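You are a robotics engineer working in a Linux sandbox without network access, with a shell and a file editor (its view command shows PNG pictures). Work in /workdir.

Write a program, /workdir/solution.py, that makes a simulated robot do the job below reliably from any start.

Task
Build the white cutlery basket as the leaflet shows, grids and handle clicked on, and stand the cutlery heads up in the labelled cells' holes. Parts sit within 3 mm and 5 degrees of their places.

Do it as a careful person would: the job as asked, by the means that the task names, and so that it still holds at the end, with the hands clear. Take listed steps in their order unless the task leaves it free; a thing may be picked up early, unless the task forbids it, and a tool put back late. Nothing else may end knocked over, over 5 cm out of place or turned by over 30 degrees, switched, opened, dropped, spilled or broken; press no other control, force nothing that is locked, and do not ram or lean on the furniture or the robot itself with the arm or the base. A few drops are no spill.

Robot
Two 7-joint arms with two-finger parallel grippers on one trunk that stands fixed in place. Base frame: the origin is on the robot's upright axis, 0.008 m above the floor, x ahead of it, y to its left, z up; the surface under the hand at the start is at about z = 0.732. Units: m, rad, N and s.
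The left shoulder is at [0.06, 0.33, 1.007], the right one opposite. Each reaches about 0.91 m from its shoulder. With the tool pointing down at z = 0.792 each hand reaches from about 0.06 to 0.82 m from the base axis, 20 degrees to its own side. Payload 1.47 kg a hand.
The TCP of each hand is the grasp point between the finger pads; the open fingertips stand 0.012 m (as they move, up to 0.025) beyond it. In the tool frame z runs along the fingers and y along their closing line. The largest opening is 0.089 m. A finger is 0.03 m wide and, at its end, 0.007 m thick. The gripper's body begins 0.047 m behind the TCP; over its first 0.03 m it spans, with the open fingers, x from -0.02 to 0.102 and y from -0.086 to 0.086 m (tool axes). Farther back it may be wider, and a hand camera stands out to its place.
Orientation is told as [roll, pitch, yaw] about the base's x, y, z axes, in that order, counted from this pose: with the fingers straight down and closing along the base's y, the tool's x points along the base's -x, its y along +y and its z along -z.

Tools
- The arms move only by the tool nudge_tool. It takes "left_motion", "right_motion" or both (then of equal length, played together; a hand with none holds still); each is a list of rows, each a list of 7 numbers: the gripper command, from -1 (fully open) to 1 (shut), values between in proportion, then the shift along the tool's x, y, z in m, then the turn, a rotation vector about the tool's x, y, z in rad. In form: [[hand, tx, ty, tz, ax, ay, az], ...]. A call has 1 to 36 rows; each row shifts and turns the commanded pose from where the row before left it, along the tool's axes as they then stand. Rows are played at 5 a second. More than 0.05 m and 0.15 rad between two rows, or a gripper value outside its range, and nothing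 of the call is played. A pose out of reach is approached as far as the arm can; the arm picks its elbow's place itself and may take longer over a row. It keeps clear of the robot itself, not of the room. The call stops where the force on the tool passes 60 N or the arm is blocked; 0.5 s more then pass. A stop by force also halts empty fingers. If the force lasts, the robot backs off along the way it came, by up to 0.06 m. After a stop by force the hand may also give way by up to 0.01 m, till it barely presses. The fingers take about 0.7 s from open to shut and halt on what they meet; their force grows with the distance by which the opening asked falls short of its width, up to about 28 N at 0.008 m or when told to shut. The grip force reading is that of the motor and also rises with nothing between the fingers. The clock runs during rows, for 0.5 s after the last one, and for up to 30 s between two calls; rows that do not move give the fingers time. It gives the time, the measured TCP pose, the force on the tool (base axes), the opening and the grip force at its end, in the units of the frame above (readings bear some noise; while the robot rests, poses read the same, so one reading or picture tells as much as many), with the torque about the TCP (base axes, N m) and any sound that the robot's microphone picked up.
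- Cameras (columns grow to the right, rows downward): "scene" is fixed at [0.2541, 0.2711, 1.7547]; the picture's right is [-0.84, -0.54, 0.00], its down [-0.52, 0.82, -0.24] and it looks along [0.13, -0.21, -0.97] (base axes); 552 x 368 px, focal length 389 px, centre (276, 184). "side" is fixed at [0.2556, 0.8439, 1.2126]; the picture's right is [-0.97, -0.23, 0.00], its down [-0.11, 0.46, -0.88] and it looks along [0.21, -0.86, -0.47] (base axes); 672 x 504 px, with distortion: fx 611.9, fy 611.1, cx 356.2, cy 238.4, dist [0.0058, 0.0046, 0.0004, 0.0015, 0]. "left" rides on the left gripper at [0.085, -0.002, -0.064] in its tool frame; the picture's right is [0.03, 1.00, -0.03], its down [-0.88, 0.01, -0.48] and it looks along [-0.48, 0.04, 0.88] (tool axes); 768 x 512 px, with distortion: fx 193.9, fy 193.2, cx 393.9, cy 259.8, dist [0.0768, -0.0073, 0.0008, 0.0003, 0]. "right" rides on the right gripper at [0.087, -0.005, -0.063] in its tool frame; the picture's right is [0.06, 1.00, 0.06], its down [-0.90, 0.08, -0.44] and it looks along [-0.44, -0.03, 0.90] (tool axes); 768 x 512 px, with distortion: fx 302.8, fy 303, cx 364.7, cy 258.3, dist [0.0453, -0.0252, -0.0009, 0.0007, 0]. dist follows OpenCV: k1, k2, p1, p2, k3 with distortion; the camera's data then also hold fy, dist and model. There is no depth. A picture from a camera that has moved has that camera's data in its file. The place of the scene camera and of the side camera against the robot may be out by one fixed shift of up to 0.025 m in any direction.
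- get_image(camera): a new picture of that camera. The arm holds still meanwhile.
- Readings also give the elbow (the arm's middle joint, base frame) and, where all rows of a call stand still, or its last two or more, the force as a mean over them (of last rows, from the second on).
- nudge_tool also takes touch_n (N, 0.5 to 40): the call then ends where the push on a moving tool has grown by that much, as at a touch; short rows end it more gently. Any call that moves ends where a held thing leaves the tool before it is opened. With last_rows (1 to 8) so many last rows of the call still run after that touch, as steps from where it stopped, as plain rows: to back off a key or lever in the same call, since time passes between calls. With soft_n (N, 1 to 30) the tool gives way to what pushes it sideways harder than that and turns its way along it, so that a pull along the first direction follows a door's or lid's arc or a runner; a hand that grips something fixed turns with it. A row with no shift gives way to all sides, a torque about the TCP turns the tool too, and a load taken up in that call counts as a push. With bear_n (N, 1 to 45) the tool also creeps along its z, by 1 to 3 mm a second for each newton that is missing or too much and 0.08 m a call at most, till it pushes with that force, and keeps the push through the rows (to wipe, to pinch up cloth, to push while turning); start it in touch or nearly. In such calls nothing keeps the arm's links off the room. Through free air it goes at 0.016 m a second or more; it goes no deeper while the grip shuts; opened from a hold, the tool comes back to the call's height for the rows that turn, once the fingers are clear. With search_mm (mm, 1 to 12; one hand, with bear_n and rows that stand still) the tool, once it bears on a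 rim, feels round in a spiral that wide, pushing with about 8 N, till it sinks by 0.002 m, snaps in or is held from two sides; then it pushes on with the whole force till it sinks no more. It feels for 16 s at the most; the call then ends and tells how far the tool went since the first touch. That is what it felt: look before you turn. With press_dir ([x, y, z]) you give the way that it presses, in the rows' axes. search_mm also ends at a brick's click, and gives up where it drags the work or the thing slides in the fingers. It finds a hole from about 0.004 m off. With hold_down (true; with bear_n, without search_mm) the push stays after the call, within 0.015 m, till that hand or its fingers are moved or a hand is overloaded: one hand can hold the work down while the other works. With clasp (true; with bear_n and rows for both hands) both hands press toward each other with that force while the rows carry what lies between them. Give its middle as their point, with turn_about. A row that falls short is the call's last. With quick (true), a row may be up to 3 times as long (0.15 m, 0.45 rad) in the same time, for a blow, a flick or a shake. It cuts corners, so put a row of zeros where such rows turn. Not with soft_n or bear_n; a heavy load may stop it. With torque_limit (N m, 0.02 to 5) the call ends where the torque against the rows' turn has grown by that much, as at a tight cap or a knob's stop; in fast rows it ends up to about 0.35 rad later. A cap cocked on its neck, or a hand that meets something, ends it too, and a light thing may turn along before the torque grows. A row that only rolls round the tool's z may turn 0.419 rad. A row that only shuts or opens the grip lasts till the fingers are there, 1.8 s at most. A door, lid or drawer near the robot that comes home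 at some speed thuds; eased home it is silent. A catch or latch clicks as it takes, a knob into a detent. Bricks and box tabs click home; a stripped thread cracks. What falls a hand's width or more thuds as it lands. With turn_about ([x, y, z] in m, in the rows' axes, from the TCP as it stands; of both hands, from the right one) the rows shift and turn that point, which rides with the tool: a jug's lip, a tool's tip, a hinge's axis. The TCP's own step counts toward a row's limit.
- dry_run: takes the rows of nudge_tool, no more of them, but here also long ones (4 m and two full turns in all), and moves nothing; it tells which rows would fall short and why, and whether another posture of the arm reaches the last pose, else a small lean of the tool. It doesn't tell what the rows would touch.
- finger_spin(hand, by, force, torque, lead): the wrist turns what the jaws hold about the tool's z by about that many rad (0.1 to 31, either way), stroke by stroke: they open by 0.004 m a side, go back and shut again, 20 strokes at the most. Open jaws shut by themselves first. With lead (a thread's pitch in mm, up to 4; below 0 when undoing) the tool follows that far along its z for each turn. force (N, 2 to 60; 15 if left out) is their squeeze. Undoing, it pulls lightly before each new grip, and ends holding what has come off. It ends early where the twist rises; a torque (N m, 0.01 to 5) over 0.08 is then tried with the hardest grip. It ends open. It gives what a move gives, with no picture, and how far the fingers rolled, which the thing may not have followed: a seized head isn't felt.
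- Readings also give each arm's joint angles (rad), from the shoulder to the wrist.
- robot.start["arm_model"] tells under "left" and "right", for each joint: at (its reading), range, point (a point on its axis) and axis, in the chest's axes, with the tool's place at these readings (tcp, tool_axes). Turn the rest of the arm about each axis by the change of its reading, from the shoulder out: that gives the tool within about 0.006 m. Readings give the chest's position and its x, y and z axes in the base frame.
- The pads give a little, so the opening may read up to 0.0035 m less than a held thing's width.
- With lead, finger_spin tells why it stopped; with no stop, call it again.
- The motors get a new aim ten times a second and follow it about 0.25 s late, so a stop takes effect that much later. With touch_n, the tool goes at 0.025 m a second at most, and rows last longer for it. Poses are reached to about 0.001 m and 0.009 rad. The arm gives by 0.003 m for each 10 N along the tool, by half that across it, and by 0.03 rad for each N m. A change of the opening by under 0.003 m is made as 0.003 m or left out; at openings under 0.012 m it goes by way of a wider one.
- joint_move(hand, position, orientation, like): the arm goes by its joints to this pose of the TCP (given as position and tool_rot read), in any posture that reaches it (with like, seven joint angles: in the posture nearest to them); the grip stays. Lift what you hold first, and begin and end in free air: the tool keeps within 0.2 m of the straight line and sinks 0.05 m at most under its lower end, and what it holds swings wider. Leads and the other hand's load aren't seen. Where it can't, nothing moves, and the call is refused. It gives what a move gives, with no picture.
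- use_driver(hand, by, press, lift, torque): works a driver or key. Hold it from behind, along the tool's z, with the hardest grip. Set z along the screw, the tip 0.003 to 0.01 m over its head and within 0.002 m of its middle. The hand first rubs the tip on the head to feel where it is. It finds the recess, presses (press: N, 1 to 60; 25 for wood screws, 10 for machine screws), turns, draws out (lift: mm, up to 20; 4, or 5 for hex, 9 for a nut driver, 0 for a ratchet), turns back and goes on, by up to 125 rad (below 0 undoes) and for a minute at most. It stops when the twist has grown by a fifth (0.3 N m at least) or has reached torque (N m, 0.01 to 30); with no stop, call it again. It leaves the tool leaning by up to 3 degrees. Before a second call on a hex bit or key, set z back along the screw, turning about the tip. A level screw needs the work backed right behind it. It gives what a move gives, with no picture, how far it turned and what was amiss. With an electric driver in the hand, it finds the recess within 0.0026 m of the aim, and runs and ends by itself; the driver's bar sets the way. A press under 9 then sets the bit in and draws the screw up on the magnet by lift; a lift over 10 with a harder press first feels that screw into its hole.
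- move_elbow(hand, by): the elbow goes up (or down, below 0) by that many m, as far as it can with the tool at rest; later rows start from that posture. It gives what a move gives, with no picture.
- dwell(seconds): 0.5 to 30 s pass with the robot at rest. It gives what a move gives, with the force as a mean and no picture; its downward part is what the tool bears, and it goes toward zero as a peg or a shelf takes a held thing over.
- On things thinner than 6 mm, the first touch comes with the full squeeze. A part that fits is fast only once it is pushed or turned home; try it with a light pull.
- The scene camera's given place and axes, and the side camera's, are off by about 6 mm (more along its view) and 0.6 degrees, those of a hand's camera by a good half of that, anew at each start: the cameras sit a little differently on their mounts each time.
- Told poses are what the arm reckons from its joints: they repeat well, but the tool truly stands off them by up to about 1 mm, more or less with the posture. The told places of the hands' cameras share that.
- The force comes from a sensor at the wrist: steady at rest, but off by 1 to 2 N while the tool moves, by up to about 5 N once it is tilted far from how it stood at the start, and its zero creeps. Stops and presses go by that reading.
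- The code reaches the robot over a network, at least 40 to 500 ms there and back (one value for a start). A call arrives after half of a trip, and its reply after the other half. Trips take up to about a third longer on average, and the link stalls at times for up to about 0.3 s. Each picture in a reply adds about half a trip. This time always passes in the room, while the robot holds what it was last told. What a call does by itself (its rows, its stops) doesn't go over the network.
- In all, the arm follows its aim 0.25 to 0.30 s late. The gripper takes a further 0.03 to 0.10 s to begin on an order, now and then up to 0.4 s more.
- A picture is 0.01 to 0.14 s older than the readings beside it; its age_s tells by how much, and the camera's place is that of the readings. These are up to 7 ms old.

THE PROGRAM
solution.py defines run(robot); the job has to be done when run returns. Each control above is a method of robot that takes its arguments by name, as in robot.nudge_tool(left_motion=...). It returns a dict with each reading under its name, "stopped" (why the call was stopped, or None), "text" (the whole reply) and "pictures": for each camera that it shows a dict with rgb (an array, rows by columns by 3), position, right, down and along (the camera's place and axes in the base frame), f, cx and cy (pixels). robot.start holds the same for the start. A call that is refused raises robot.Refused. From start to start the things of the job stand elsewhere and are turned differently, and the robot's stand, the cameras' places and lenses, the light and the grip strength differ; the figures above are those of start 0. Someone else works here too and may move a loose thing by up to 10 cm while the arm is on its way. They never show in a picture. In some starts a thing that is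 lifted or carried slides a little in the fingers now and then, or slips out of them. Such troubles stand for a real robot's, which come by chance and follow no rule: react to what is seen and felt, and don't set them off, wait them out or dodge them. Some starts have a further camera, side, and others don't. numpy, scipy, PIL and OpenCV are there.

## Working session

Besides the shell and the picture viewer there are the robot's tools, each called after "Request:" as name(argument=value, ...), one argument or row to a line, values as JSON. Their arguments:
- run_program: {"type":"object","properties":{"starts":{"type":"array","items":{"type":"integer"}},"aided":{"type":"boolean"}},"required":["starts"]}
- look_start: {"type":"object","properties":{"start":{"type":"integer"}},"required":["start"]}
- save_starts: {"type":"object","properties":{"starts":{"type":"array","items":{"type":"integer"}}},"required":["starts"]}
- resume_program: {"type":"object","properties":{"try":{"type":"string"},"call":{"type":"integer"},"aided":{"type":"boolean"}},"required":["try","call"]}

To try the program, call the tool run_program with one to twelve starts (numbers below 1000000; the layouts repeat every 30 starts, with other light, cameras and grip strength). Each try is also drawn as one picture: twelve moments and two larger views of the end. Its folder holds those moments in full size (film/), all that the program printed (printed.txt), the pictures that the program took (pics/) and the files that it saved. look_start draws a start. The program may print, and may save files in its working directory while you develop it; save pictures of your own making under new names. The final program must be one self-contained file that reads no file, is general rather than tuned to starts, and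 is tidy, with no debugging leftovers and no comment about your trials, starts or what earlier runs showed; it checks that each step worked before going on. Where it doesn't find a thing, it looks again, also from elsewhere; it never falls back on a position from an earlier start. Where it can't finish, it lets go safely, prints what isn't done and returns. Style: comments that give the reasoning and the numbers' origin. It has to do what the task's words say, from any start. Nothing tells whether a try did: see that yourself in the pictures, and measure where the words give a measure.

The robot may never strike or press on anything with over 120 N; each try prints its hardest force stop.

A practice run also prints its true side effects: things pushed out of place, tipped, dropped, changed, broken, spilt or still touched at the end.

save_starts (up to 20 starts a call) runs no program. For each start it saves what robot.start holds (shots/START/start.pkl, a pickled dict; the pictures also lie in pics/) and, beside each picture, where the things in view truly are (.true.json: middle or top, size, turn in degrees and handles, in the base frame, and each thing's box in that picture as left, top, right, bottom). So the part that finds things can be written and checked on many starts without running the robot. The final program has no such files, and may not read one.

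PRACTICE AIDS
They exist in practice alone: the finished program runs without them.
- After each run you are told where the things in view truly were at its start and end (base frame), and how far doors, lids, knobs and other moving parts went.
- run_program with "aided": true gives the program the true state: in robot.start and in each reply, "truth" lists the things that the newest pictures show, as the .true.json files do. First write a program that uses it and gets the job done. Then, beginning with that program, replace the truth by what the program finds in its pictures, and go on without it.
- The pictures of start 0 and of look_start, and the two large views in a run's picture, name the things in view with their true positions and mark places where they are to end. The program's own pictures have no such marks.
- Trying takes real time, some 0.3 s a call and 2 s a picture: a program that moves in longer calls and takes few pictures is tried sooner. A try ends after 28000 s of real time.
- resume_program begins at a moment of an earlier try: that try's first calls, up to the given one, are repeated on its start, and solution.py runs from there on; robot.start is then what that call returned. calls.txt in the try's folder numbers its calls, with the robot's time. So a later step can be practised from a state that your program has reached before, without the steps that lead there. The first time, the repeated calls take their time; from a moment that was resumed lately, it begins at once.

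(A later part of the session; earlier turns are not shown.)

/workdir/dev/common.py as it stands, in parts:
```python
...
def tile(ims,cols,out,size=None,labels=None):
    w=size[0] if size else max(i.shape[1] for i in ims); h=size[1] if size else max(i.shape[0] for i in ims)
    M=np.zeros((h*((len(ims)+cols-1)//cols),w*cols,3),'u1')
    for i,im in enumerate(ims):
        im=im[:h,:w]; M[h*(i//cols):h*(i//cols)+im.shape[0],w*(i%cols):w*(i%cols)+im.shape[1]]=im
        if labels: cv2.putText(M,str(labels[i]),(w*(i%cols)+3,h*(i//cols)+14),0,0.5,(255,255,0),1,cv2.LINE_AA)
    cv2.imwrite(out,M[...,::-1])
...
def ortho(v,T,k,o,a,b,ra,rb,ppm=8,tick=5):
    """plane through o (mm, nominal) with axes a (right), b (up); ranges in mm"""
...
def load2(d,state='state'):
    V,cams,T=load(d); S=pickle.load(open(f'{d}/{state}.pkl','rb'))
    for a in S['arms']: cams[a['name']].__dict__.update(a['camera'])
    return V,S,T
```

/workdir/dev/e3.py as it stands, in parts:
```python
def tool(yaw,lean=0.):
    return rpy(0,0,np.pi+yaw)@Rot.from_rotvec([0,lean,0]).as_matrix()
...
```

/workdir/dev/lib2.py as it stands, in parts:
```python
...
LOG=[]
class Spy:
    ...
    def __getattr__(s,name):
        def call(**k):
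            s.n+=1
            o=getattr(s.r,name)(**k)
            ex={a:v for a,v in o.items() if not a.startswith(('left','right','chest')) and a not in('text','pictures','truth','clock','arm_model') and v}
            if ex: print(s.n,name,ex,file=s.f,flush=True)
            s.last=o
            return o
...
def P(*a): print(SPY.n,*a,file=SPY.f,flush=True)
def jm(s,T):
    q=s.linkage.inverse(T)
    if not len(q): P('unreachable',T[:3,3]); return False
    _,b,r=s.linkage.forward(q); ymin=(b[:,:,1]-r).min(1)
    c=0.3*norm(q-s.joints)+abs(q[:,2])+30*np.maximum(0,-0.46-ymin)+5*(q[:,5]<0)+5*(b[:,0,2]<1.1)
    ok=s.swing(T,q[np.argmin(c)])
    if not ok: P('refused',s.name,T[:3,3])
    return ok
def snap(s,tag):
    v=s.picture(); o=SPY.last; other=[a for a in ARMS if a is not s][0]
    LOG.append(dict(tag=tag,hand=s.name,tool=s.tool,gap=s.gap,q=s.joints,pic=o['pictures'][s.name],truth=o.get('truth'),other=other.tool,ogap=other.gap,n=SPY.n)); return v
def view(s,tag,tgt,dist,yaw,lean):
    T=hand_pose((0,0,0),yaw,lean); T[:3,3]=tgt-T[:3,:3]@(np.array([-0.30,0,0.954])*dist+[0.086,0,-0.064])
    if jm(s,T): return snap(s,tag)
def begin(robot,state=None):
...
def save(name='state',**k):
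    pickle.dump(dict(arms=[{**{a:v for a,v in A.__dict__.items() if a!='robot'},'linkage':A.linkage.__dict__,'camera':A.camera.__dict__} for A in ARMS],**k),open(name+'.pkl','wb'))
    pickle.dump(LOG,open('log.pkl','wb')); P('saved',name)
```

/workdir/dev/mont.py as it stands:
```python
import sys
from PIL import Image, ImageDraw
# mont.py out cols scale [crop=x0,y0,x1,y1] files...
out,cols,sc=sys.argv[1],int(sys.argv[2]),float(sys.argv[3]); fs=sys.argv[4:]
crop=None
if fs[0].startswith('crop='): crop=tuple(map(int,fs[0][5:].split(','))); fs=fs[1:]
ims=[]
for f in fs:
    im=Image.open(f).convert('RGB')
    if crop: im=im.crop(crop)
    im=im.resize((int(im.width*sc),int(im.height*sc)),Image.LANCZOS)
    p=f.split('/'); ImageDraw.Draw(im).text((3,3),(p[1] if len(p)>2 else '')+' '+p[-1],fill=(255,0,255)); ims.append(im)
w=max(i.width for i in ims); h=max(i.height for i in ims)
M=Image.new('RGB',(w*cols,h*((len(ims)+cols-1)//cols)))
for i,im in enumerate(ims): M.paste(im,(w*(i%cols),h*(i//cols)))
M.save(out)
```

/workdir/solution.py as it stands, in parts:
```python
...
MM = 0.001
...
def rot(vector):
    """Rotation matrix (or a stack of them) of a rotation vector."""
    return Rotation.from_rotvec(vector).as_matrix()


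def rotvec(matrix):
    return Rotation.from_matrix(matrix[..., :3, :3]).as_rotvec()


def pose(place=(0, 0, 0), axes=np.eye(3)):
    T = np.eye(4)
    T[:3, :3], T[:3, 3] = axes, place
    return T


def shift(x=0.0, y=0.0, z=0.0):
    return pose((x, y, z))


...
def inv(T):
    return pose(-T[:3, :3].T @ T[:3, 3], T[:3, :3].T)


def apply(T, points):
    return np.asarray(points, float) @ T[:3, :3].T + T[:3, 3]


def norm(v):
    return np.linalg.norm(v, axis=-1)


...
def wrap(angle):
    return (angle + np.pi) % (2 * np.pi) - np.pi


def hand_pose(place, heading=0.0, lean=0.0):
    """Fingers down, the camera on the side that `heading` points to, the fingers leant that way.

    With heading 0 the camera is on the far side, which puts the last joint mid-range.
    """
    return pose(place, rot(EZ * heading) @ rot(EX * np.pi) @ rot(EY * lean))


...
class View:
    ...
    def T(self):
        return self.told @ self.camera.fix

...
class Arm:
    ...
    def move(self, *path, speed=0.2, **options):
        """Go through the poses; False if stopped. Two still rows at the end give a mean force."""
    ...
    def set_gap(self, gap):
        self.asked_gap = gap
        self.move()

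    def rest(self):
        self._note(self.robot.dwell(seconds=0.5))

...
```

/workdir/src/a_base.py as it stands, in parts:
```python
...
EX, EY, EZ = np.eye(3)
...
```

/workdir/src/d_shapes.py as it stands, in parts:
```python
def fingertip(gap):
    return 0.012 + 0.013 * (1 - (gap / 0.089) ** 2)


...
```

View /workdir/v/a.png

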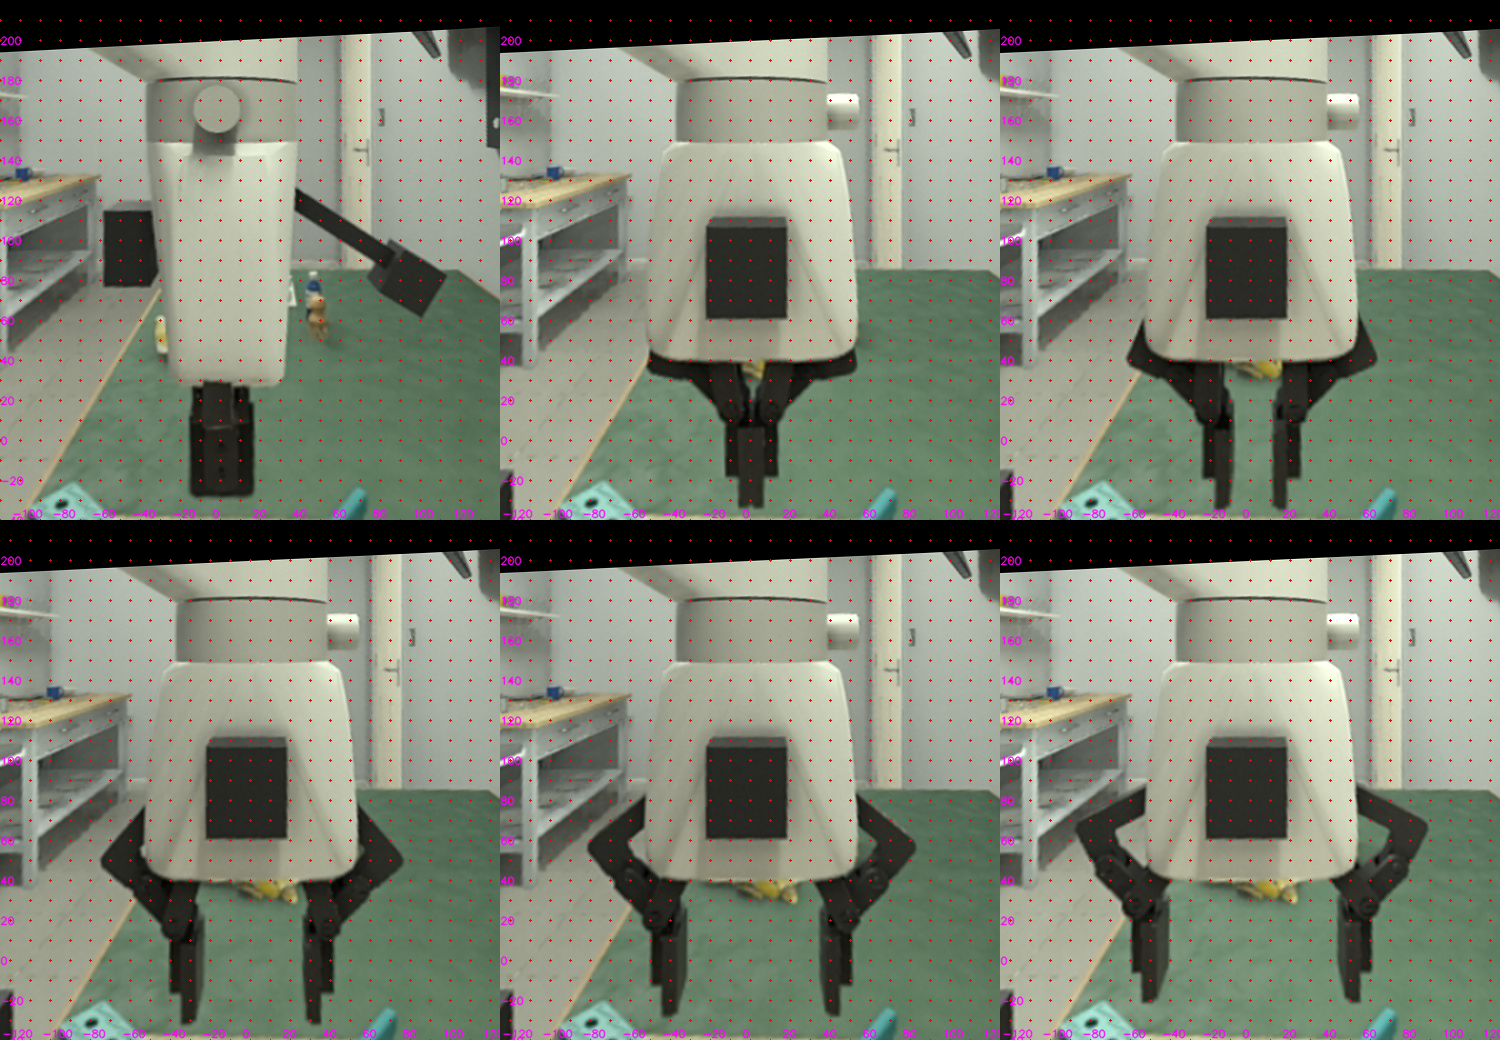

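```bash
cd /workdir
python - <<'E'
s=open('/workdir/src/d_shapes.py').read()
s=s.replace("return 0.012 + 0.013 * (1 - (gap / 0.089) ** 2)","return 0.0244 - 2.35 * (gap - 0.018) ** 2")
open('/workdir/src/d_shapes.py','w').write(s)
E
cat > dev/e6.py <<'E'
def run(robot):
    L,R,S=begin(robot,'/workdir/runs/008_start0/cal.pkl'); B,k=S['B'],S['k']; yaw=rotvec(B)[2]; z0=B[2,3]
    def st(A,t): P(t,'pos',apply(inv(B),A.tool[:3,3])*1000,'F',A.force,'gap',A.gap)
    def pick(A,p,h,opening,w,zt):
        A.set_gap(opening); T=hand_pose((*p,z0+zt+fingertip(w)),h)
        A.move(shift(z=0.16)@T,shift(z=0.03)@T); A.move(T,speed=0.02,touch_n=5); A.set_gap(0); A.move(); st(A,'gripped'); A.move(shift(z=0.03)@T,speed=0.05); A.move(shift(z=0.16)@T); st(A,'lifted')
    def show(tag,dz):
        p=apply(B,[-0.1,0.06,0.24]); L.move(hand_pose(p,0))
        view(R,tag,p+[0,0,-dz],0.15,np.pi/2,1.3); L.move(hand_pose(p,np.pi/2)); snap(R,tag); L.move(hand_pose(p,-np.pi/2,0.8)); snap(R,tag); snap(L,tag); L.move(hand_pose(p,0)); R.move(shift(y=-0.15)@R.aim)
    def put(A,T,over,tag,force):
        A.move(shift(z=over+0.03)@T,shift(z=over)@T); snap(L,tag); snap(R,tag); st(A,'hover')
        A.move(shift(z=-0.003)@T,speed=0.01,touch_n=3); st(A,'touch')
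        if A.tool[2,3]>T[2,3]+0.003:
            A.move(bear_n=8,search_mm=4,press_dir=(-A.aim[2,:3]).tolist()); A.aim=A.tool; st(A,'search'); snap(R,tag)
        A.move(*[A.aim]*6,bear_n=force,press_dir=(-A.aim[2,:3]).tolist()); st(A,'press'); A.rest(); st(A,'rest'); A.aim=A.tool; snap(L,tag); snap(R,tag)
        A.set_gap(A.gap+0.016); st(A,'open')
    pick(L,(0.425,0.191),yaw,0.02,0.004,0.075-0.02); show('div',0.04)
    put(L,B@hand_pose((0,-0.0423*k,0.003+0.055+fingertip(0.004))),0.083,'divput',8); L.move(shift(z=0.1)@L.aim); snap(L,'after')
    pick(L,(0.334,0.148),np.radians(74),0.075,0.0507,0.008); show('grid',0.02)
    put(L,B@hand_pose((0,-0.0846*k,0.0812*k+0.002+fingertip(0.0507)),np.pi/2),0.012,'gridput',40); L.move(shift(z=0.1)@L.aim); snap(L,'after')
    pick(L,(0.543,0.259),np.radians(50),0.035,0.011,0.0966-0.02); show('handle',0.05)
    put(L,B@hand_pose((0.0328*k,0,0.03+0.0766+fingertip(0.011)),np.pi/2),0.055,'handleput',25); L.move(shift(z=0.1)@L.aim); snap(L,'after')
    save(B=B,k=k)
E
cat src/*.py dev/lib2.py dev/e6.py > solution.py
```

```text
(no output)
```

Request:
resume_program(
  try="008_start0",
  call=34,
  aided=true,
)

```text
start 0: the program ran to its end; ended at 226 s after 90 calls; force stops 0; side effects: none; picture: runs/009_start0/film.png
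truly, at the start (base frame, m): grey divider middle [0.427, 0.234, 0.781], turned -92.0 degrees; grey divider middle [0.425, 0.191, 0.781], turned -92.0 degrees; blue fork middle [0.399, -0.142, 0.76], turned -92.0 degrees; blue fork middle [0.395, -0.249, 0.76], turned -92.0 degrees; red spoon middle [0.391, -0.285, 0.76], turned -92.0 degrees; red spoon middle [0.396, -0.178, 0.76], turned -92.0 degrees; yellow teaspoon middle [0.38, -0.213, 0.76], turned -92.0 degrees; yellow teaspoon middle [0.375, -0.32, 0.76], turned -92.0 degrees; teal grid middle [0.298, 0.371, 0.752], turned 136.0 degrees; teal grid middle [0.334, 0.148, 0.752], turned 74.0 degrees; teal grid middle [0.467, 0.33, 0.752], turned 8.0 degrees; teal handle middle [0.543, 0.259, 0.792], turned 50.0 degrees; white cutlery basket middle [0.463, 0.02, 0.783], turned -92.0 degrees; cutlery basket board middle [0.418, 0.021, 0.748], turned -92.0 degrees; basket leaflet middle [0.744, 0.058, 0.865], turned -105.0 degrees
truly, at the end (base frame, m): grey divider middle [0.426, 0.234, 0.781], turned -92.0 degrees; grey divider middle [0.454, -0.02, 0.785], turned -92.0 degrees; blue fork middle [0.399, -0.141, 0.76], turned -92.0 degrees; blue fork middle [0.395, -0.248, 0.76], turned -92.0 degrees; red spoon middle [0.391, -0.283, 0.76], turned -92.0 degrees; red spoon middle [0.396, -0.176, 0.76], turned -92.0 degrees; yellow teaspoon middle [0.38, -0.211, 0.76], turned -92.0 degrees; yellow teaspoon middle [0.375, -0.318, 0.76], turned -92.0 degrees; teal grid middle [0.298, 0.373, 0.752], turned 137.0 degrees; teal grid middle [0.326, 0.244, 0.752], turned 73.0 degrees; teal grid middle [0.467, 0.331, 0.752], turned 8.0 degrees; teal handle middle [0.487, 0.021, 0.838], turned 88.0 degrees; white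 cutlery basket middle [0.462, 0.022, 0.783], turned -92.0 degrees; cutlery basket board middle [0.418, 0.023, 0.748], turned -92.0 degrees; basket leaflet middle [0.744, 0.058, 0.865], turned -105.0 degrees
```

```bash
cd /workdir && cut -c1-260 runs/009_start0/trace.txt; python dev/mont.py v/a.png 5 0.4 runs/009_start0/pics/0[0-9][0-9]_[lr]*.png
```

```text
5 gripped pos [-37.78 169.78  79.16] F [-0.2 -0.4  0.2] gap 0.0036
7 lifted pos [-37.3  170.4  239.26] F [0.2 0.  0.1] gap 0.0036
21 hover pos [ -0.29 -41.66 164.46] F [0.2 0.  0.3] gap 0.0036
23 nudge_tool {'stopped': "stopped in row 7 (left hand): the force on the tool changed by as much as was asked; the commanded pose now lies on the row's line, as far along as the tool got", 'stopped in row 7 (left hand)': "the force on the tool changed by as m
23 touch pos [  0.8  -41.32  82.76] F [-0.1  0.   0.6] gap 0.0036
24 press pos [  0.91 -41.51  82.76] F [-1.4  0.7  6.8] gap 0.0036
25 rest pos [  0.91 -41.51  82.76] F [-1.4  0.7  6.5] gap 0.0036
28 open pos [  0.8  -41.32  82.86] F [-0.1  0.   0.2] gap 0.0201
35 gripped pos [-127.7   124.56   25.96] F [0.1 0.  0.3] gap 0.0
37 lifted pos [-127.16  123.58  186.46] F [0.2 0.2 0. ] gap 0.0
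51 hover pos [ -1.12 -82.33 109.96] F [ 0.3 -0.2  0.3] gap 0.0
52 touch pos [ -1.   -82.92  94.66] F [0.3 0.1 0. ] gap 0.0
53 press pos [  0.19 -82.67  53.36] F [-2.6  2.7 11.6] gap 0.0
54 rest pos [  0.3  -82.87  53.36] F [-3.   2.7 11.9] gap 0.0
57 open pos [  0.77 -84.65  60.76] F [-4.   2.1 12.8] gap 0.0112
64 gripped pos [ 77.12 242.95  94.26] F [ 0.2 -0.2  0.3] gap 0.0112
66 lifted pos [ 78.34 242.5  254.66] F [ 0.2 -0.2  0. ] gap 0.0112
80 hover pos [ 31.43  -0.03 178.46] F [ 0.1 -0.2  0.2] gap 0.0112
81 nudge_tool {'stopped': "stopped in row 22 (left hand): the force on the tool changed by as much as was asked; the commanded pose now lies on the row's line, as far along as the tool got", 'stopped in row 22 (left hand)': "the force on the tool changed by as
81 touch pos [ 31.53   0.18 141.66] F [ 0.1 -0.2  1. ] gap 0.0112
82 nudge_tool {'the left tool went since the first touch': [0.0034, 0.0023, -0.0007]}
82 search pos [ 35.62   2.75 140.66] F [-2.5  0.7  9.5] gap 0.0112
84 nudge_tool {'heard': 'snap'}
84 press pos [ 38.62   2.87 138.86] F [-4.8  2.8 24.3] gap 0.0116
85 rest pos [ 38.73   2.78 138.86] F [-4.7  2.6 24.3] gap 0.0116
88 open pos [ 37.13   2.71 139.36] F [ 0.4 -0.1  0.2] gap 0.0281
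90 saved state
```

View /workdir/v/a.png

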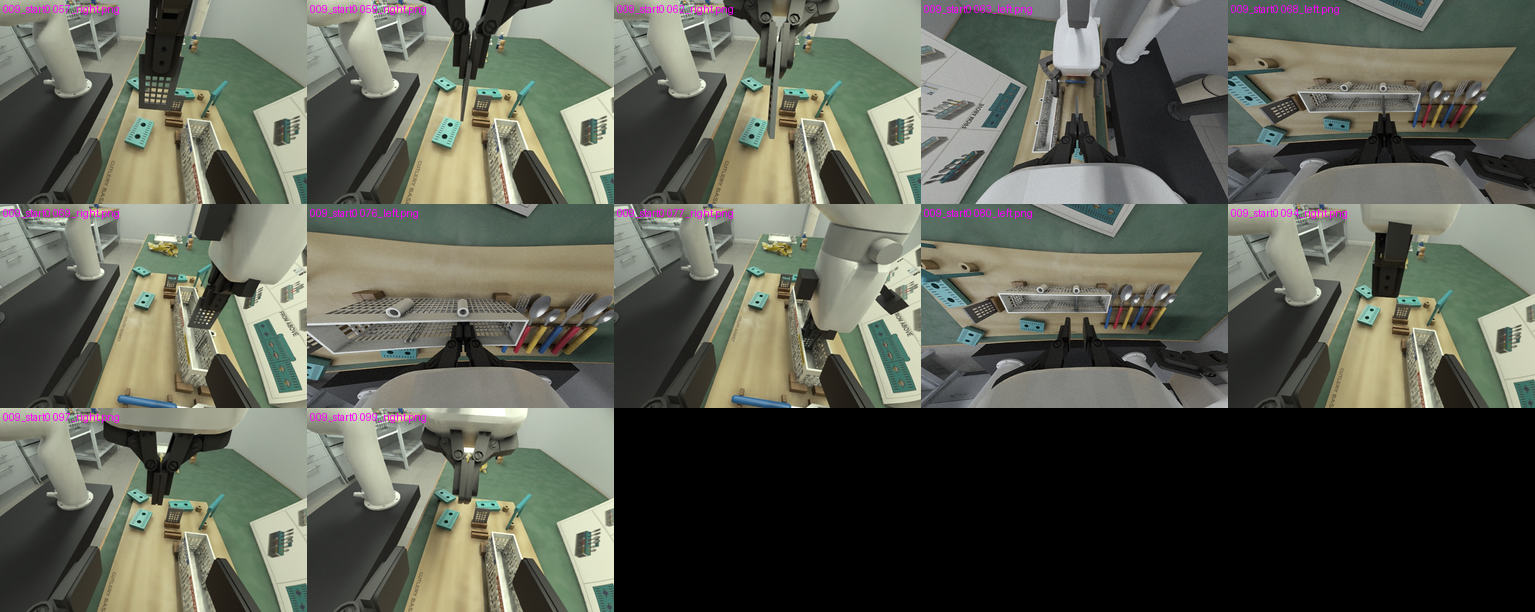

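```bash
cd /workdir && cat > dev/t5.py <<'E'
exec(open('dev/common.py').read())
V,S,T=load2('runs/009_start0')
for v in V: print(v.l['n'],v.hand,v.tag,[ (t['centre'],t['tilt'] if 'tilt' in t else None) for t in v.l['truth'] if ('grid' in t['name'] and t['centre'][1]<0.3) or 'handle' in t['name']]) if v.tag in('after','handleput') else 0
d=[v for v in V if v.tag=='div' and v.hand=='right']; h=[v for v in V if v.tag=='handle' and v.hand=='right']
ims=[ortho(d[0],d[0].l['other'],0.982,(0,0,0),EX,-EZ,(-35,35),(-110,10),5),ortho(d[1],d[1].l['other'],0.982,(-22,0,0),EY,-EZ,(-20,20),(-110,10),5),ortho(h[0],h[0].l['other'],0.982,(0,0,0),EX,-EZ,(-60,60),(-110,10),5),ortho(h[1],h[1].l['other'],0.982,(-42.6,0,0),EY,-EZ,(-20,20),(-110,10),5)]
top=np.hstack(ims)
hp=[v for v in V if v.tag=='handleput']+[V[-1]]
bot=[cv2.resize(v.rgb[100:420,200:650].astype('u1'),(450,320)) for v in hp]
cv2.imwrite('v/a.png',np.vstack([top,np.hstack(bot[:3]),np.hstack(bot[3:6])])[...,::-1])
E
python dev/t5.py
```

```text
30 left after [([0.334, 0.148, 0.752], 0), ([0.543, 0.259, 0.792], 0)]
59 left after [([0.327, 0.242, 0.752], 0), ([0.543, 0.259, 0.792], 0)]
79 left handleput [([0.327, 0.242, 0.752], 0), ([0.487, 0.018, 0.876], 0)]
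80 right handleput [([0.327, 0.242, 0.752], 0), ([0.487, 0.018, 0.876], 0)]
83 right handleput [([0.326, 0.244, 0.752], 0), ([0.491, 0.02, 0.838], 2)]
86 left handleput [([0.326, 0.244, 0.752], 0), ([0.493, 0.02, 0.837], 3)]
87 right handleput [([0.326, 0.244, 0.752], 0), ([0.493, 0.02, 0.837], 3)]
90 left after [([0.326, 0.244, 0.752], 0), ([0.487, 0.021, 0.838], 0)]
```

View /workdir/v/a.png

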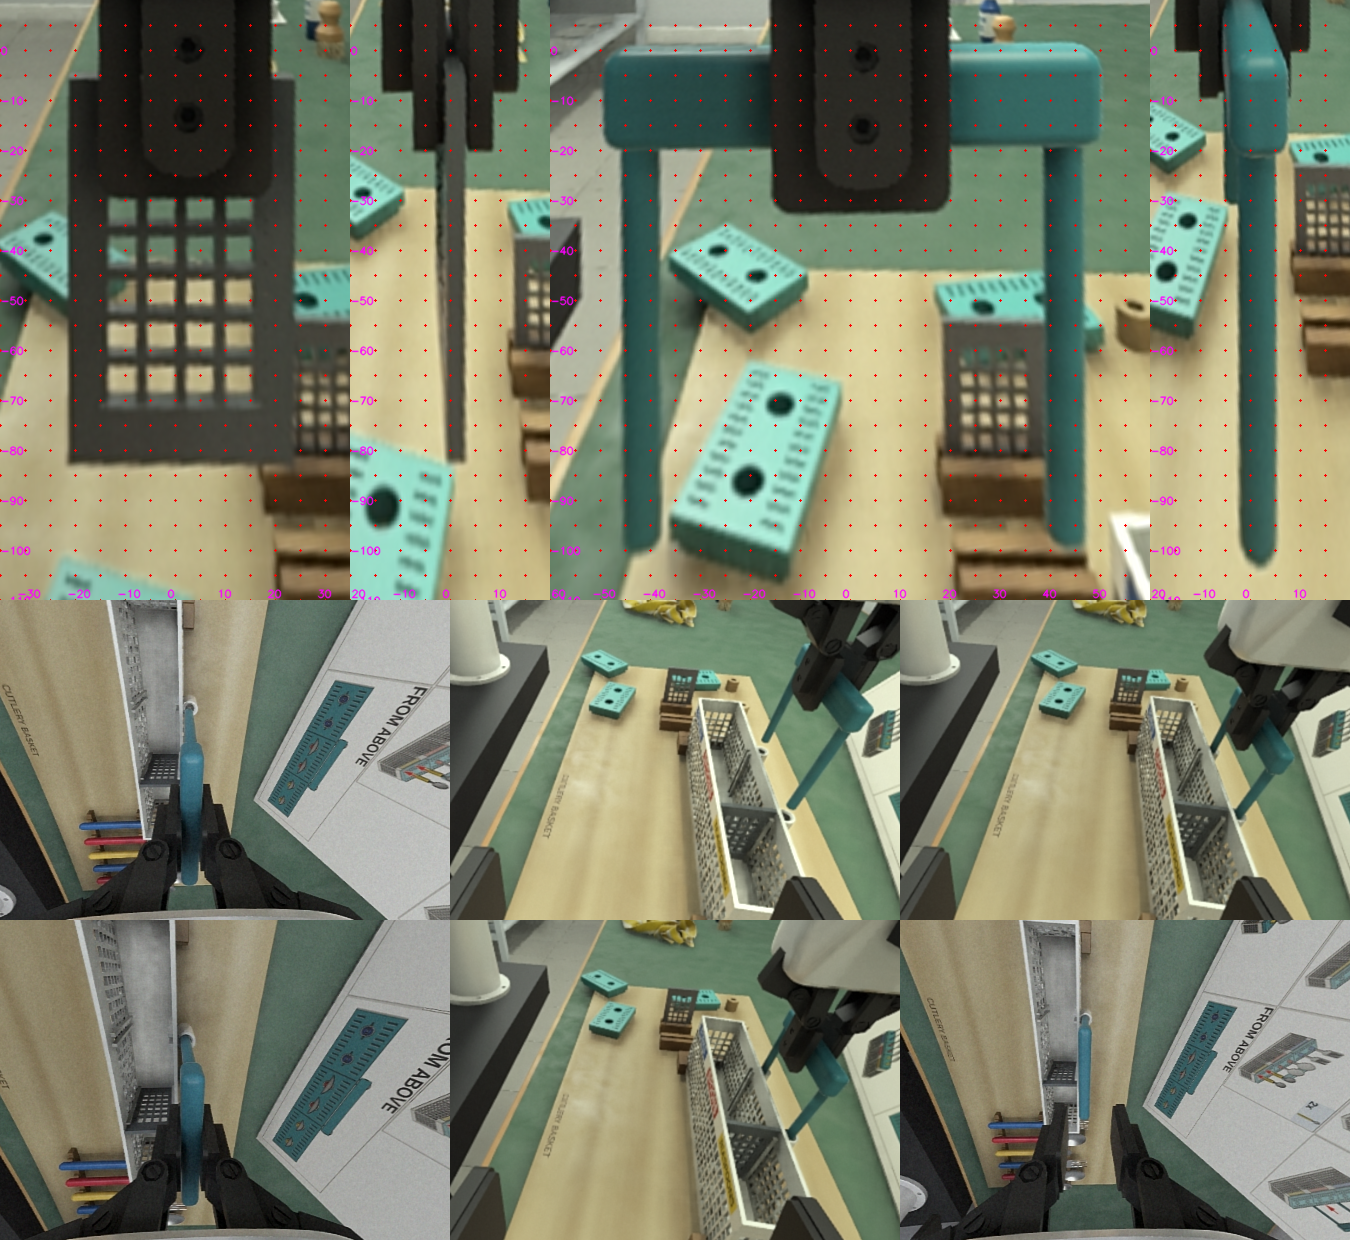

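```bash
cd /workdir
sed -i "s/if ex: print(s.n,name,ex,file=s.f,flush=True)/ex={a:(v[:70] if isinstance(v,str) and 'as was asked' not in v else v) for a,v in ex.items() if not a.startswith('stopped in') and 'as was asked' not in str(v)}\n            if ex: print(s.n,name,ex,file=s.f,flush=True)/" dev/lib2.py
sed -i "s/v\[:70\]/v[:200]/" dev/lib2.py
cat > dev/e7.py <<'E'
def run(robot):
    L,R,S=begin(robot,'/workdir/runs/008_start0/cal.pkl'); B,k=S['B'],S['k']; yaw=rotvec(B)[2]; z0=B[2,3]
    def st(A,t): P(t,'pos',apply(inv(B),A.tool[:3,3])*1000,'F',A.force,'gap',A.gap)
    def pick(A,name,p,h,opening,w,zt,off=0):
        A.set_gap(opening); T=hand_pose((*p,z0+zt+fingertip(w)),h)
        for up in (0.16,0.08,0.04):
            A.move(shift(z=up)@T@shift(off)); snap(A,'pre'+name); t=min([t for t in LOG[-1]['truth'] if name in t['name']],key=lambda t:norm(np.array(t['centre'][:2])-p)); P(up,t['centre'],t['yaw'])
            h+=wrap(2*(np.radians(t['yaw'])-h))/2 if name=='grid' else 0
            T=hand_pose((*t['centre'][:2],T[2,3]),h)
        T=T@shift(off)
        A.move(shift(z=0.04)@T); A.move(T,speed=0.02,touch_n=5); A.set_gap(0); A.move(); st(A,'gripped'); A.move(shift(z=0.03)@T,speed=0.05); A.move(shift(z=0.16)@T); st(A,'lifted')
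    def show(tag,dz):
        p=apply(B,[-0.1,0.06,0.24]); L.move(hand_pose(p,0))
        view(R,tag,p+[0,0,-dz],0.15,np.pi/2,1.75); L.move(hand_pose(p,np.pi/2)); snap(R,tag); L.move(hand_pose(p,-np.pi/2,1.1)); snap(R,tag); snap(L,tag); L.move(hand_pose(p,0)); view(R,'obs',apply(B,[0,-0.05,0.1]),0.24,np.pi/2-0.3,1.2)
    def probe(A,T,top,low,offs):
        for d in offs:
            U=B@shift(d[0]*MM,d[1]*MM)@inv(B)@T
            A.move(shift(z=top)@U); p0=apply(inv(B),A.tool[:3,3])-apply(inv(B),T[:3,3]); ok=A.move(shift(z=low)@U,speed=0.01,touch_n=3)
            P('probe',d,p0[:2]*1000,ok,(apply(inv(B),A.tool[:3,3])-apply(inv(B),T[:3,3]))*1000,A.force); A.move(shift(z=top)@U,speed=0.05)
    OF=[(-2,0),(-1,0),(1,0),(2,0),(0,-2),(0,-1),(0,1),(0,2)]
    def press(A,T,n):
        A.move(shift(z=-0.003)@T,speed=0.01,touch_n=3); st(A,'touch')
        for i in range(n):
            A.move(shift(z=-0.0015)@A.aim); st(A,'press')
            if 'heard' in SPY.last: break
        A.move(A.tool); A.set_gap(A.gap+0.016); st(A,'open'); 
    pick(L,'divider',(0.425,0.191),yaw,0.02,0.004,0.075-0.02)
    T=B@hand_pose((0,-0.0423*k,0.003+0.055+fingertip(0.004))); L.move(shift(z=0.11)@T); probe(L,T,0.081,0.058,OF); L.move(shift(z=0.081)@T); press(L,T,0); L.move(shift(z=0.1)@L.aim)
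    pick(L,'grid',(0.334,0.148),np.radians(74),0.075,0.0507,0.008); show('grid',0.02)
    T=B@hand_pose((0,-0.0846*k,0.0812*k+0.002+fingertip(0.0507)),np.pi/2); L.move(shift(z=0.04)@T); snap(L,'gridput'); snap(R,'gridput'); probe(L,T,0.011,0.003,OF); L.move(shift(z=0.011)@T); press(L,T,10); L.move(shift(z=0.1)@L.aim); snap(L,'after'); snap(R,'after')
    save('grid',B=B,k=k)
    view(L,'obs',apply(B,[0,-0.08,0.12]),0.24,-np.pi/2,1.2)
    jm(R,hand_pose((0.36,-0.213,0.95),yaw))
    pick(R,'teaspoon',(0.38,-0.213),yaw,0.028,0.011,0.008,-0.005)
    g=[t for t in LOG[-4]['truth'] if 'grid' in t['name'] and t['centre'][2]>0.8][0]; P(g)
    T=pose((g['centre'][0],g['centre'][1],z0+0.003+0.069),rot(EZ*yaw))@shift(y=0.02)@hand_pose((0,0,0),0,np.pi/2)@shift(z=-(fingertip(0.011)-0.0087))
    jm(R,shift(z=0.17)@T); R.move(shift(z=0.095)@T); snap(L,'cutput'); snap(R,'cutput'); probe(R,T,0.092,0.07,OF+[(3,0),(0,3)]); R.move(shift(z=0.092)@T); R.move(shift(z=0.058)@T,speed=0.02,touch_n=3); st(R,'in'); R.set_gap(0.022); R.move(R.aim@shift(z=-0.06)); snap(L,'after'); snap(R,'after')
    P([t for t in LOG[-2]['truth'] if 'tea' in t['name'] and t['centre'][2]>0.8])
    save(B=B,k=k)
E
cat src/*.py dev/lib2.py dev/e7.py > solution.py
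```

```text
(no output)
```

Request:
resume_program(
  try="008_start0",
  call=34,
  aided=true,
)

```text
start 0: the program ran to its end; ended at 323 s after 167 calls; force stops 0; side effects: none; picture: runs/010_start0/film.png
truly, at the start (base frame, m): grey divider middle [0.427, 0.234, 0.781], turned -92.0 degrees; grey divider middle [0.425, 0.191, 0.781], turned -92.0 degrees; blue fork middle [0.399, -0.142, 0.76], turned -92.0 degrees; blue fork middle [0.395, -0.249, 0.76], turned -92.0 degrees; red spoon middle [0.391, -0.285, 0.76], turned -92.0 degrees; red spoon middle [0.396, -0.178, 0.76], turned -92.0 degrees; yellow teaspoon middle [0.38, -0.213, 0.76], turned -92.0 degrees; yellow teaspoon middle [0.375, -0.32, 0.76], turned -92.0 degrees; teal grid middle [0.298, 0.371, 0.752], turned 136.0 degrees; teal grid middle [0.334, 0.148, 0.752], turned 74.0 degrees; teal grid middle [0.467, 0.33, 0.752], turned 8.0 degrees; teal handle middle [0.543, 0.259, 0.792], turned 50.0 degrees; white cutlery basket middle [0.463, 0.02, 0.783], turned -92.0 degrees; cutlery basket board middle [0.418, 0.021, 0.748], turned -92.0 degrees; basket leaflet middle [0.744, 0.058, 0.865], turned -105.0 degrees
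truly, at the end (base frame, m): grey divider middle [0.427, 0.233, 0.781], turned -92.0 degrees; grey divider middle [0.455, -0.021, 0.785], turned -92.0 degrees; blue fork middle [0.399, -0.142, 0.76], turned -92.0 degrees; blue fork middle [0.395, -0.249, 0.76], turned -92.0 degrees; red spoon middle [0.391, -0.284, 0.76], turned -92.0 degrees; red spoon middle [0.396, -0.178, 0.76], turned -92.0 degrees; yellow teaspoon middle [0.455, -0.041, 0.821], turned -92.0 degrees; yellow teaspoon middle [0.375, -0.319, 0.76], turned -92.0 degrees; teal grid middle [0.298, 0.372, 0.752], turned 136.0 degrees; teal grid middle [0.453, -0.062, 0.826], turned 87.0 degrees; teal grid middle [0.467, 0.33, 0.752], turned 8.0 degrees; teal handle middle [0.543, 0.259, 0.792], turned 50.0 degrees; white cutlery basket middle [0.463, 0.021, 0.783], turned -92.0 degrees; cutlery basket board middle [0.418, 0.022, 0.748], turned -92.0 degrees; basket leaflet middle [0.744, 0.058, 0.865], turned -105.0 degrees
solution.py:619: UserWarning: Gimbal lock detected. Setting third angle to zero since it is not possible to uniquely determine all angles.
  jm(R,shift(z=0.17)@T); R.move(shift(z=0.095)@T); snap(L,'cutput'); snap(R,'cutput'); probe(R,T,0.092,0.07,OF+[(3,0),(0,3)]); R.move(shift(z=0.092)@T); R.move(shift(z=0.058)@T,speed=0.02,touch_n=3); st(R,'in'); R.set_gap(0.022); R.move(R.aim@shift(z=-0.06)); snap(L,'after'); snap(R,'after')
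```

```bash
cd /workdir && cut -c1-200 runs/010_start0/trace.txt; cat > dev/t5.py <<'E'
exec(open('dev/common.py').read())
V,S,T=load2('runs/010_start0')
d=[v for v in V if v.tag=='grid' and v.hand=='right']
ims=[ortho(d[0],d[0].l['other'],0.982,(0,25.8,0),EX,-EZ,(-50,50),(-50,10),5),ortho(d[1],d[1].l['other'],0.982,(-41.7,0,0),EY,-EZ,(-50,50),(-50,10),5),cv2.resize(d[2].rgb[0:200,220:553].astype('u1'),(500,300))]
hp=[v for v in V if v.tag in('gridput','after','cutput')]
ims+=[cv2.resize(v.rgb[60:420,100:700].astype('u1'),(500,300)) for v in hp]
tile(ims,3,'v/a.png')
E
python dev/t5.py
```

```text
3 0.16 [0.425, 0.191, 0.781] -92.0
5 0.08 [0.425, 0.191, 0.781] -92.0
7 0.04 [0.425, 0.191, 0.781] -92.0
11 gripped pos [-37.5  170.29  79.16] F [-0.3 -1.3  0.3] gap 0.0036
13 lifted pos [-37.8  170.28 239.16] F [0.  0.  0.1] gap 0.0036
16 probe (-2, 0) [-2.21  0.15] False [-1.79 -0.23 76.92] [ 0.1 -0.2  0.5]
19 probe (-1, 0) [-1.03  0.8 ] True [-0.93  0.7  57.92] [0.7 0.2 0.2]
22 probe (1, 0) [0.87 0.78] True [ 1.08  0.59 58.42] [-0.4  0.   0.3]
25 probe (2, 0) [2.09 0.23] False [ 1.97  0.72 76.82] [0.1 0.  0.9]
28 probe (0, -2) [-0.01 -2.16] False [-0.12 -1.87 59.32] [0.2 0.6 0. ]
31 probe (0, -1) [ 0.31 -0.25] True [ 0.13 -0.75 58.52] [0.1 0.1 0.1]
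34 probe (0, 1) [-0.14  1.04] True [ 0.55  1.27 58.52] [ 0.1 -0.1  0.2]
37 probe (0, 2) [0.29 2.66] True [ 0.53  1.76 58.52] [-0.3 -1.3  0. ]
41 touch pos [  0.41 -41.63  82.86] F [0.3 0.  0.5] gap 0.0036
43 open pos [  0.42 -41.73  82.76] F [ 0.3 -0.1  0.4] gap 0.0201
47 0.16 [0.334, 0.148, 0.752] 74.0
49 0.08 [0.334, 0.148, 0.752] 74.0
51 0.04 [0.327, 0.241, 0.752] 72.0
55 gripped pos [-138.08  216.51   30.86] F [ 0.1 -0.2  0.2] gap 0.0508
57 lifted pos [-138.56  216.09  191.26] F [ 0.3 -0.1 -0.3] gap 0.0508
75 probe (-2, 0) [-2.65  1.09] False [-2.12  0.31  6.92] [0.1 0.  0.6]
78 probe (-1, 0) [-0.81  0.16] False [-0.5  -0.02  7.02] [-0.1  0.1  0.9]
81 probe (1, 0) [0.58 0.32] False [0.89 0.13 7.02] [ 0.2 -0.3  0.6]
84 probe (2, 0) [1.9  0.07] False [2.59 0.2  7.02] [-0.1  0.2  0.5]
87 probe (0, -2) [-1.52 -2.17] False [-1.11 -2.35  7.12] [0.  0.1 0.9]
90 probe (0, -1) [-0.09 -0.31] True [ 0.22 -0.59  3.12] [ 0.2 -0.3  0.1]
93 probe (0, 1) [0.14 1.3 ] True [0.06 0.9  2.82] [ 0.3 -1.7  0.3]
96 probe (0, 2) [-0.11  2.49] False [0.1  2.3  6.82] [-0.2 -0.1  0.9]
99 touch pos [  0.29 -82.57 105.76] F [-0.2 -0.2  0.8] gap 0.0508
100 press pos [  0.39 -82.67 105.66] F [-0.3 -0.2  2.9] gap 0.0508
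101 press pos [  0.5  -82.76 105.56] F [-1.   0.5  6.3] gap 0.0508
102 press pos [  0.6  -82.96 105.46] F [-2.   1.5  7.9] gap 0.0508
103 nudge_tool {'heard': 'snap'}
103 press pos [  0.3  -82.77 104.56] F [-2.7  2.2 10.1] gap 0.0508
105 open pos [  0.3  -82.77 104.66] F [ 0.  -0.2  0.6] gap 0.0672
108 saved grid
116 0.16 [0.38, -0.212, 0.76] -92.0
118 0.08 [0.38, -0.212, 0.76] -92.0
120 0.04 [0.38, -0.212, 0.76] -92.0
124 gripped pos [ -70.94 -234.62   32.66] F [0.1 0.  0.2] gap 0.0104
126 lifted pos [ -71.44 -234.64  192.56] F [ 0.1 -0.1 -0.1] gap 0.0104
126 {'name': 'teal grid', 'centre': [0.453, -0.063, 0.826], 'size': [0.082, 0.051, 0.017], 'yaw': 87.0, 'tilt': 0, 'foot_top_z': [0.818, 0.835]}
133 probe (-2, 0) [-1.25  0.13] True [-1.96  0.2  70.26] [ 0.5 -0.1  0.1]
136 probe (-1, 0) [-0.54 -0.14] True [-0.66  0.25 70.46] [ 0.4 -0.2  0.1]
139 probe (1, 0) [0.75 0.11] True [ 0.65  0.01 71.36] [ 0.3 -0.3  0.3]
142 probe (2, 0) [ 1.87 -0.35] True [ 1.63  0.65 71.26] [ 0.1 -0.5  0.2]
145 probe (0, -2) [ 0.24 -2.01] True [-0.09 -1.43 71.66] [ 0.4 -0.2  0.1]
148 probe (0, -1) [ 0.18 -0.61] True [ 0.29 -0.81 71.86] [ 0.5 -0.3  0.2]
151 probe (0, 1) [-0.41  1.46] True [ 0.11  0.98 72.16] [ 0.4 -0.5  0.1]
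154 probe (0, 2) [-0.05  2.48] True [ 0.48  1.7  72.36] [ 0.4 -0.3  0.2]
157 probe (3, 0) [2.45 0.18] False [ 2.74  0.39 87.96] [ 0.1 -0.4  1. ]
160 probe (0, 3) [0.06 2.28] True [-0.03  1.98 70.46] [ 0.4 -1.   0.3]
163 in pos [-14.31 -63.25 129.66] F [ 0.2 -0.3  0.2] gap 0.0109
167 [{'name': 'yellow teaspoon', 'centre': [0.455, -0.041, 0.821], 'size': [0.023, 0.011, 0.148], 'yaw': -92.0, 'tilt': 1, 'foot_top_z': [0.747, 0.896]}, {'name': 'teal grid', 'centre': [0.453, -0.062
167 saved state
```

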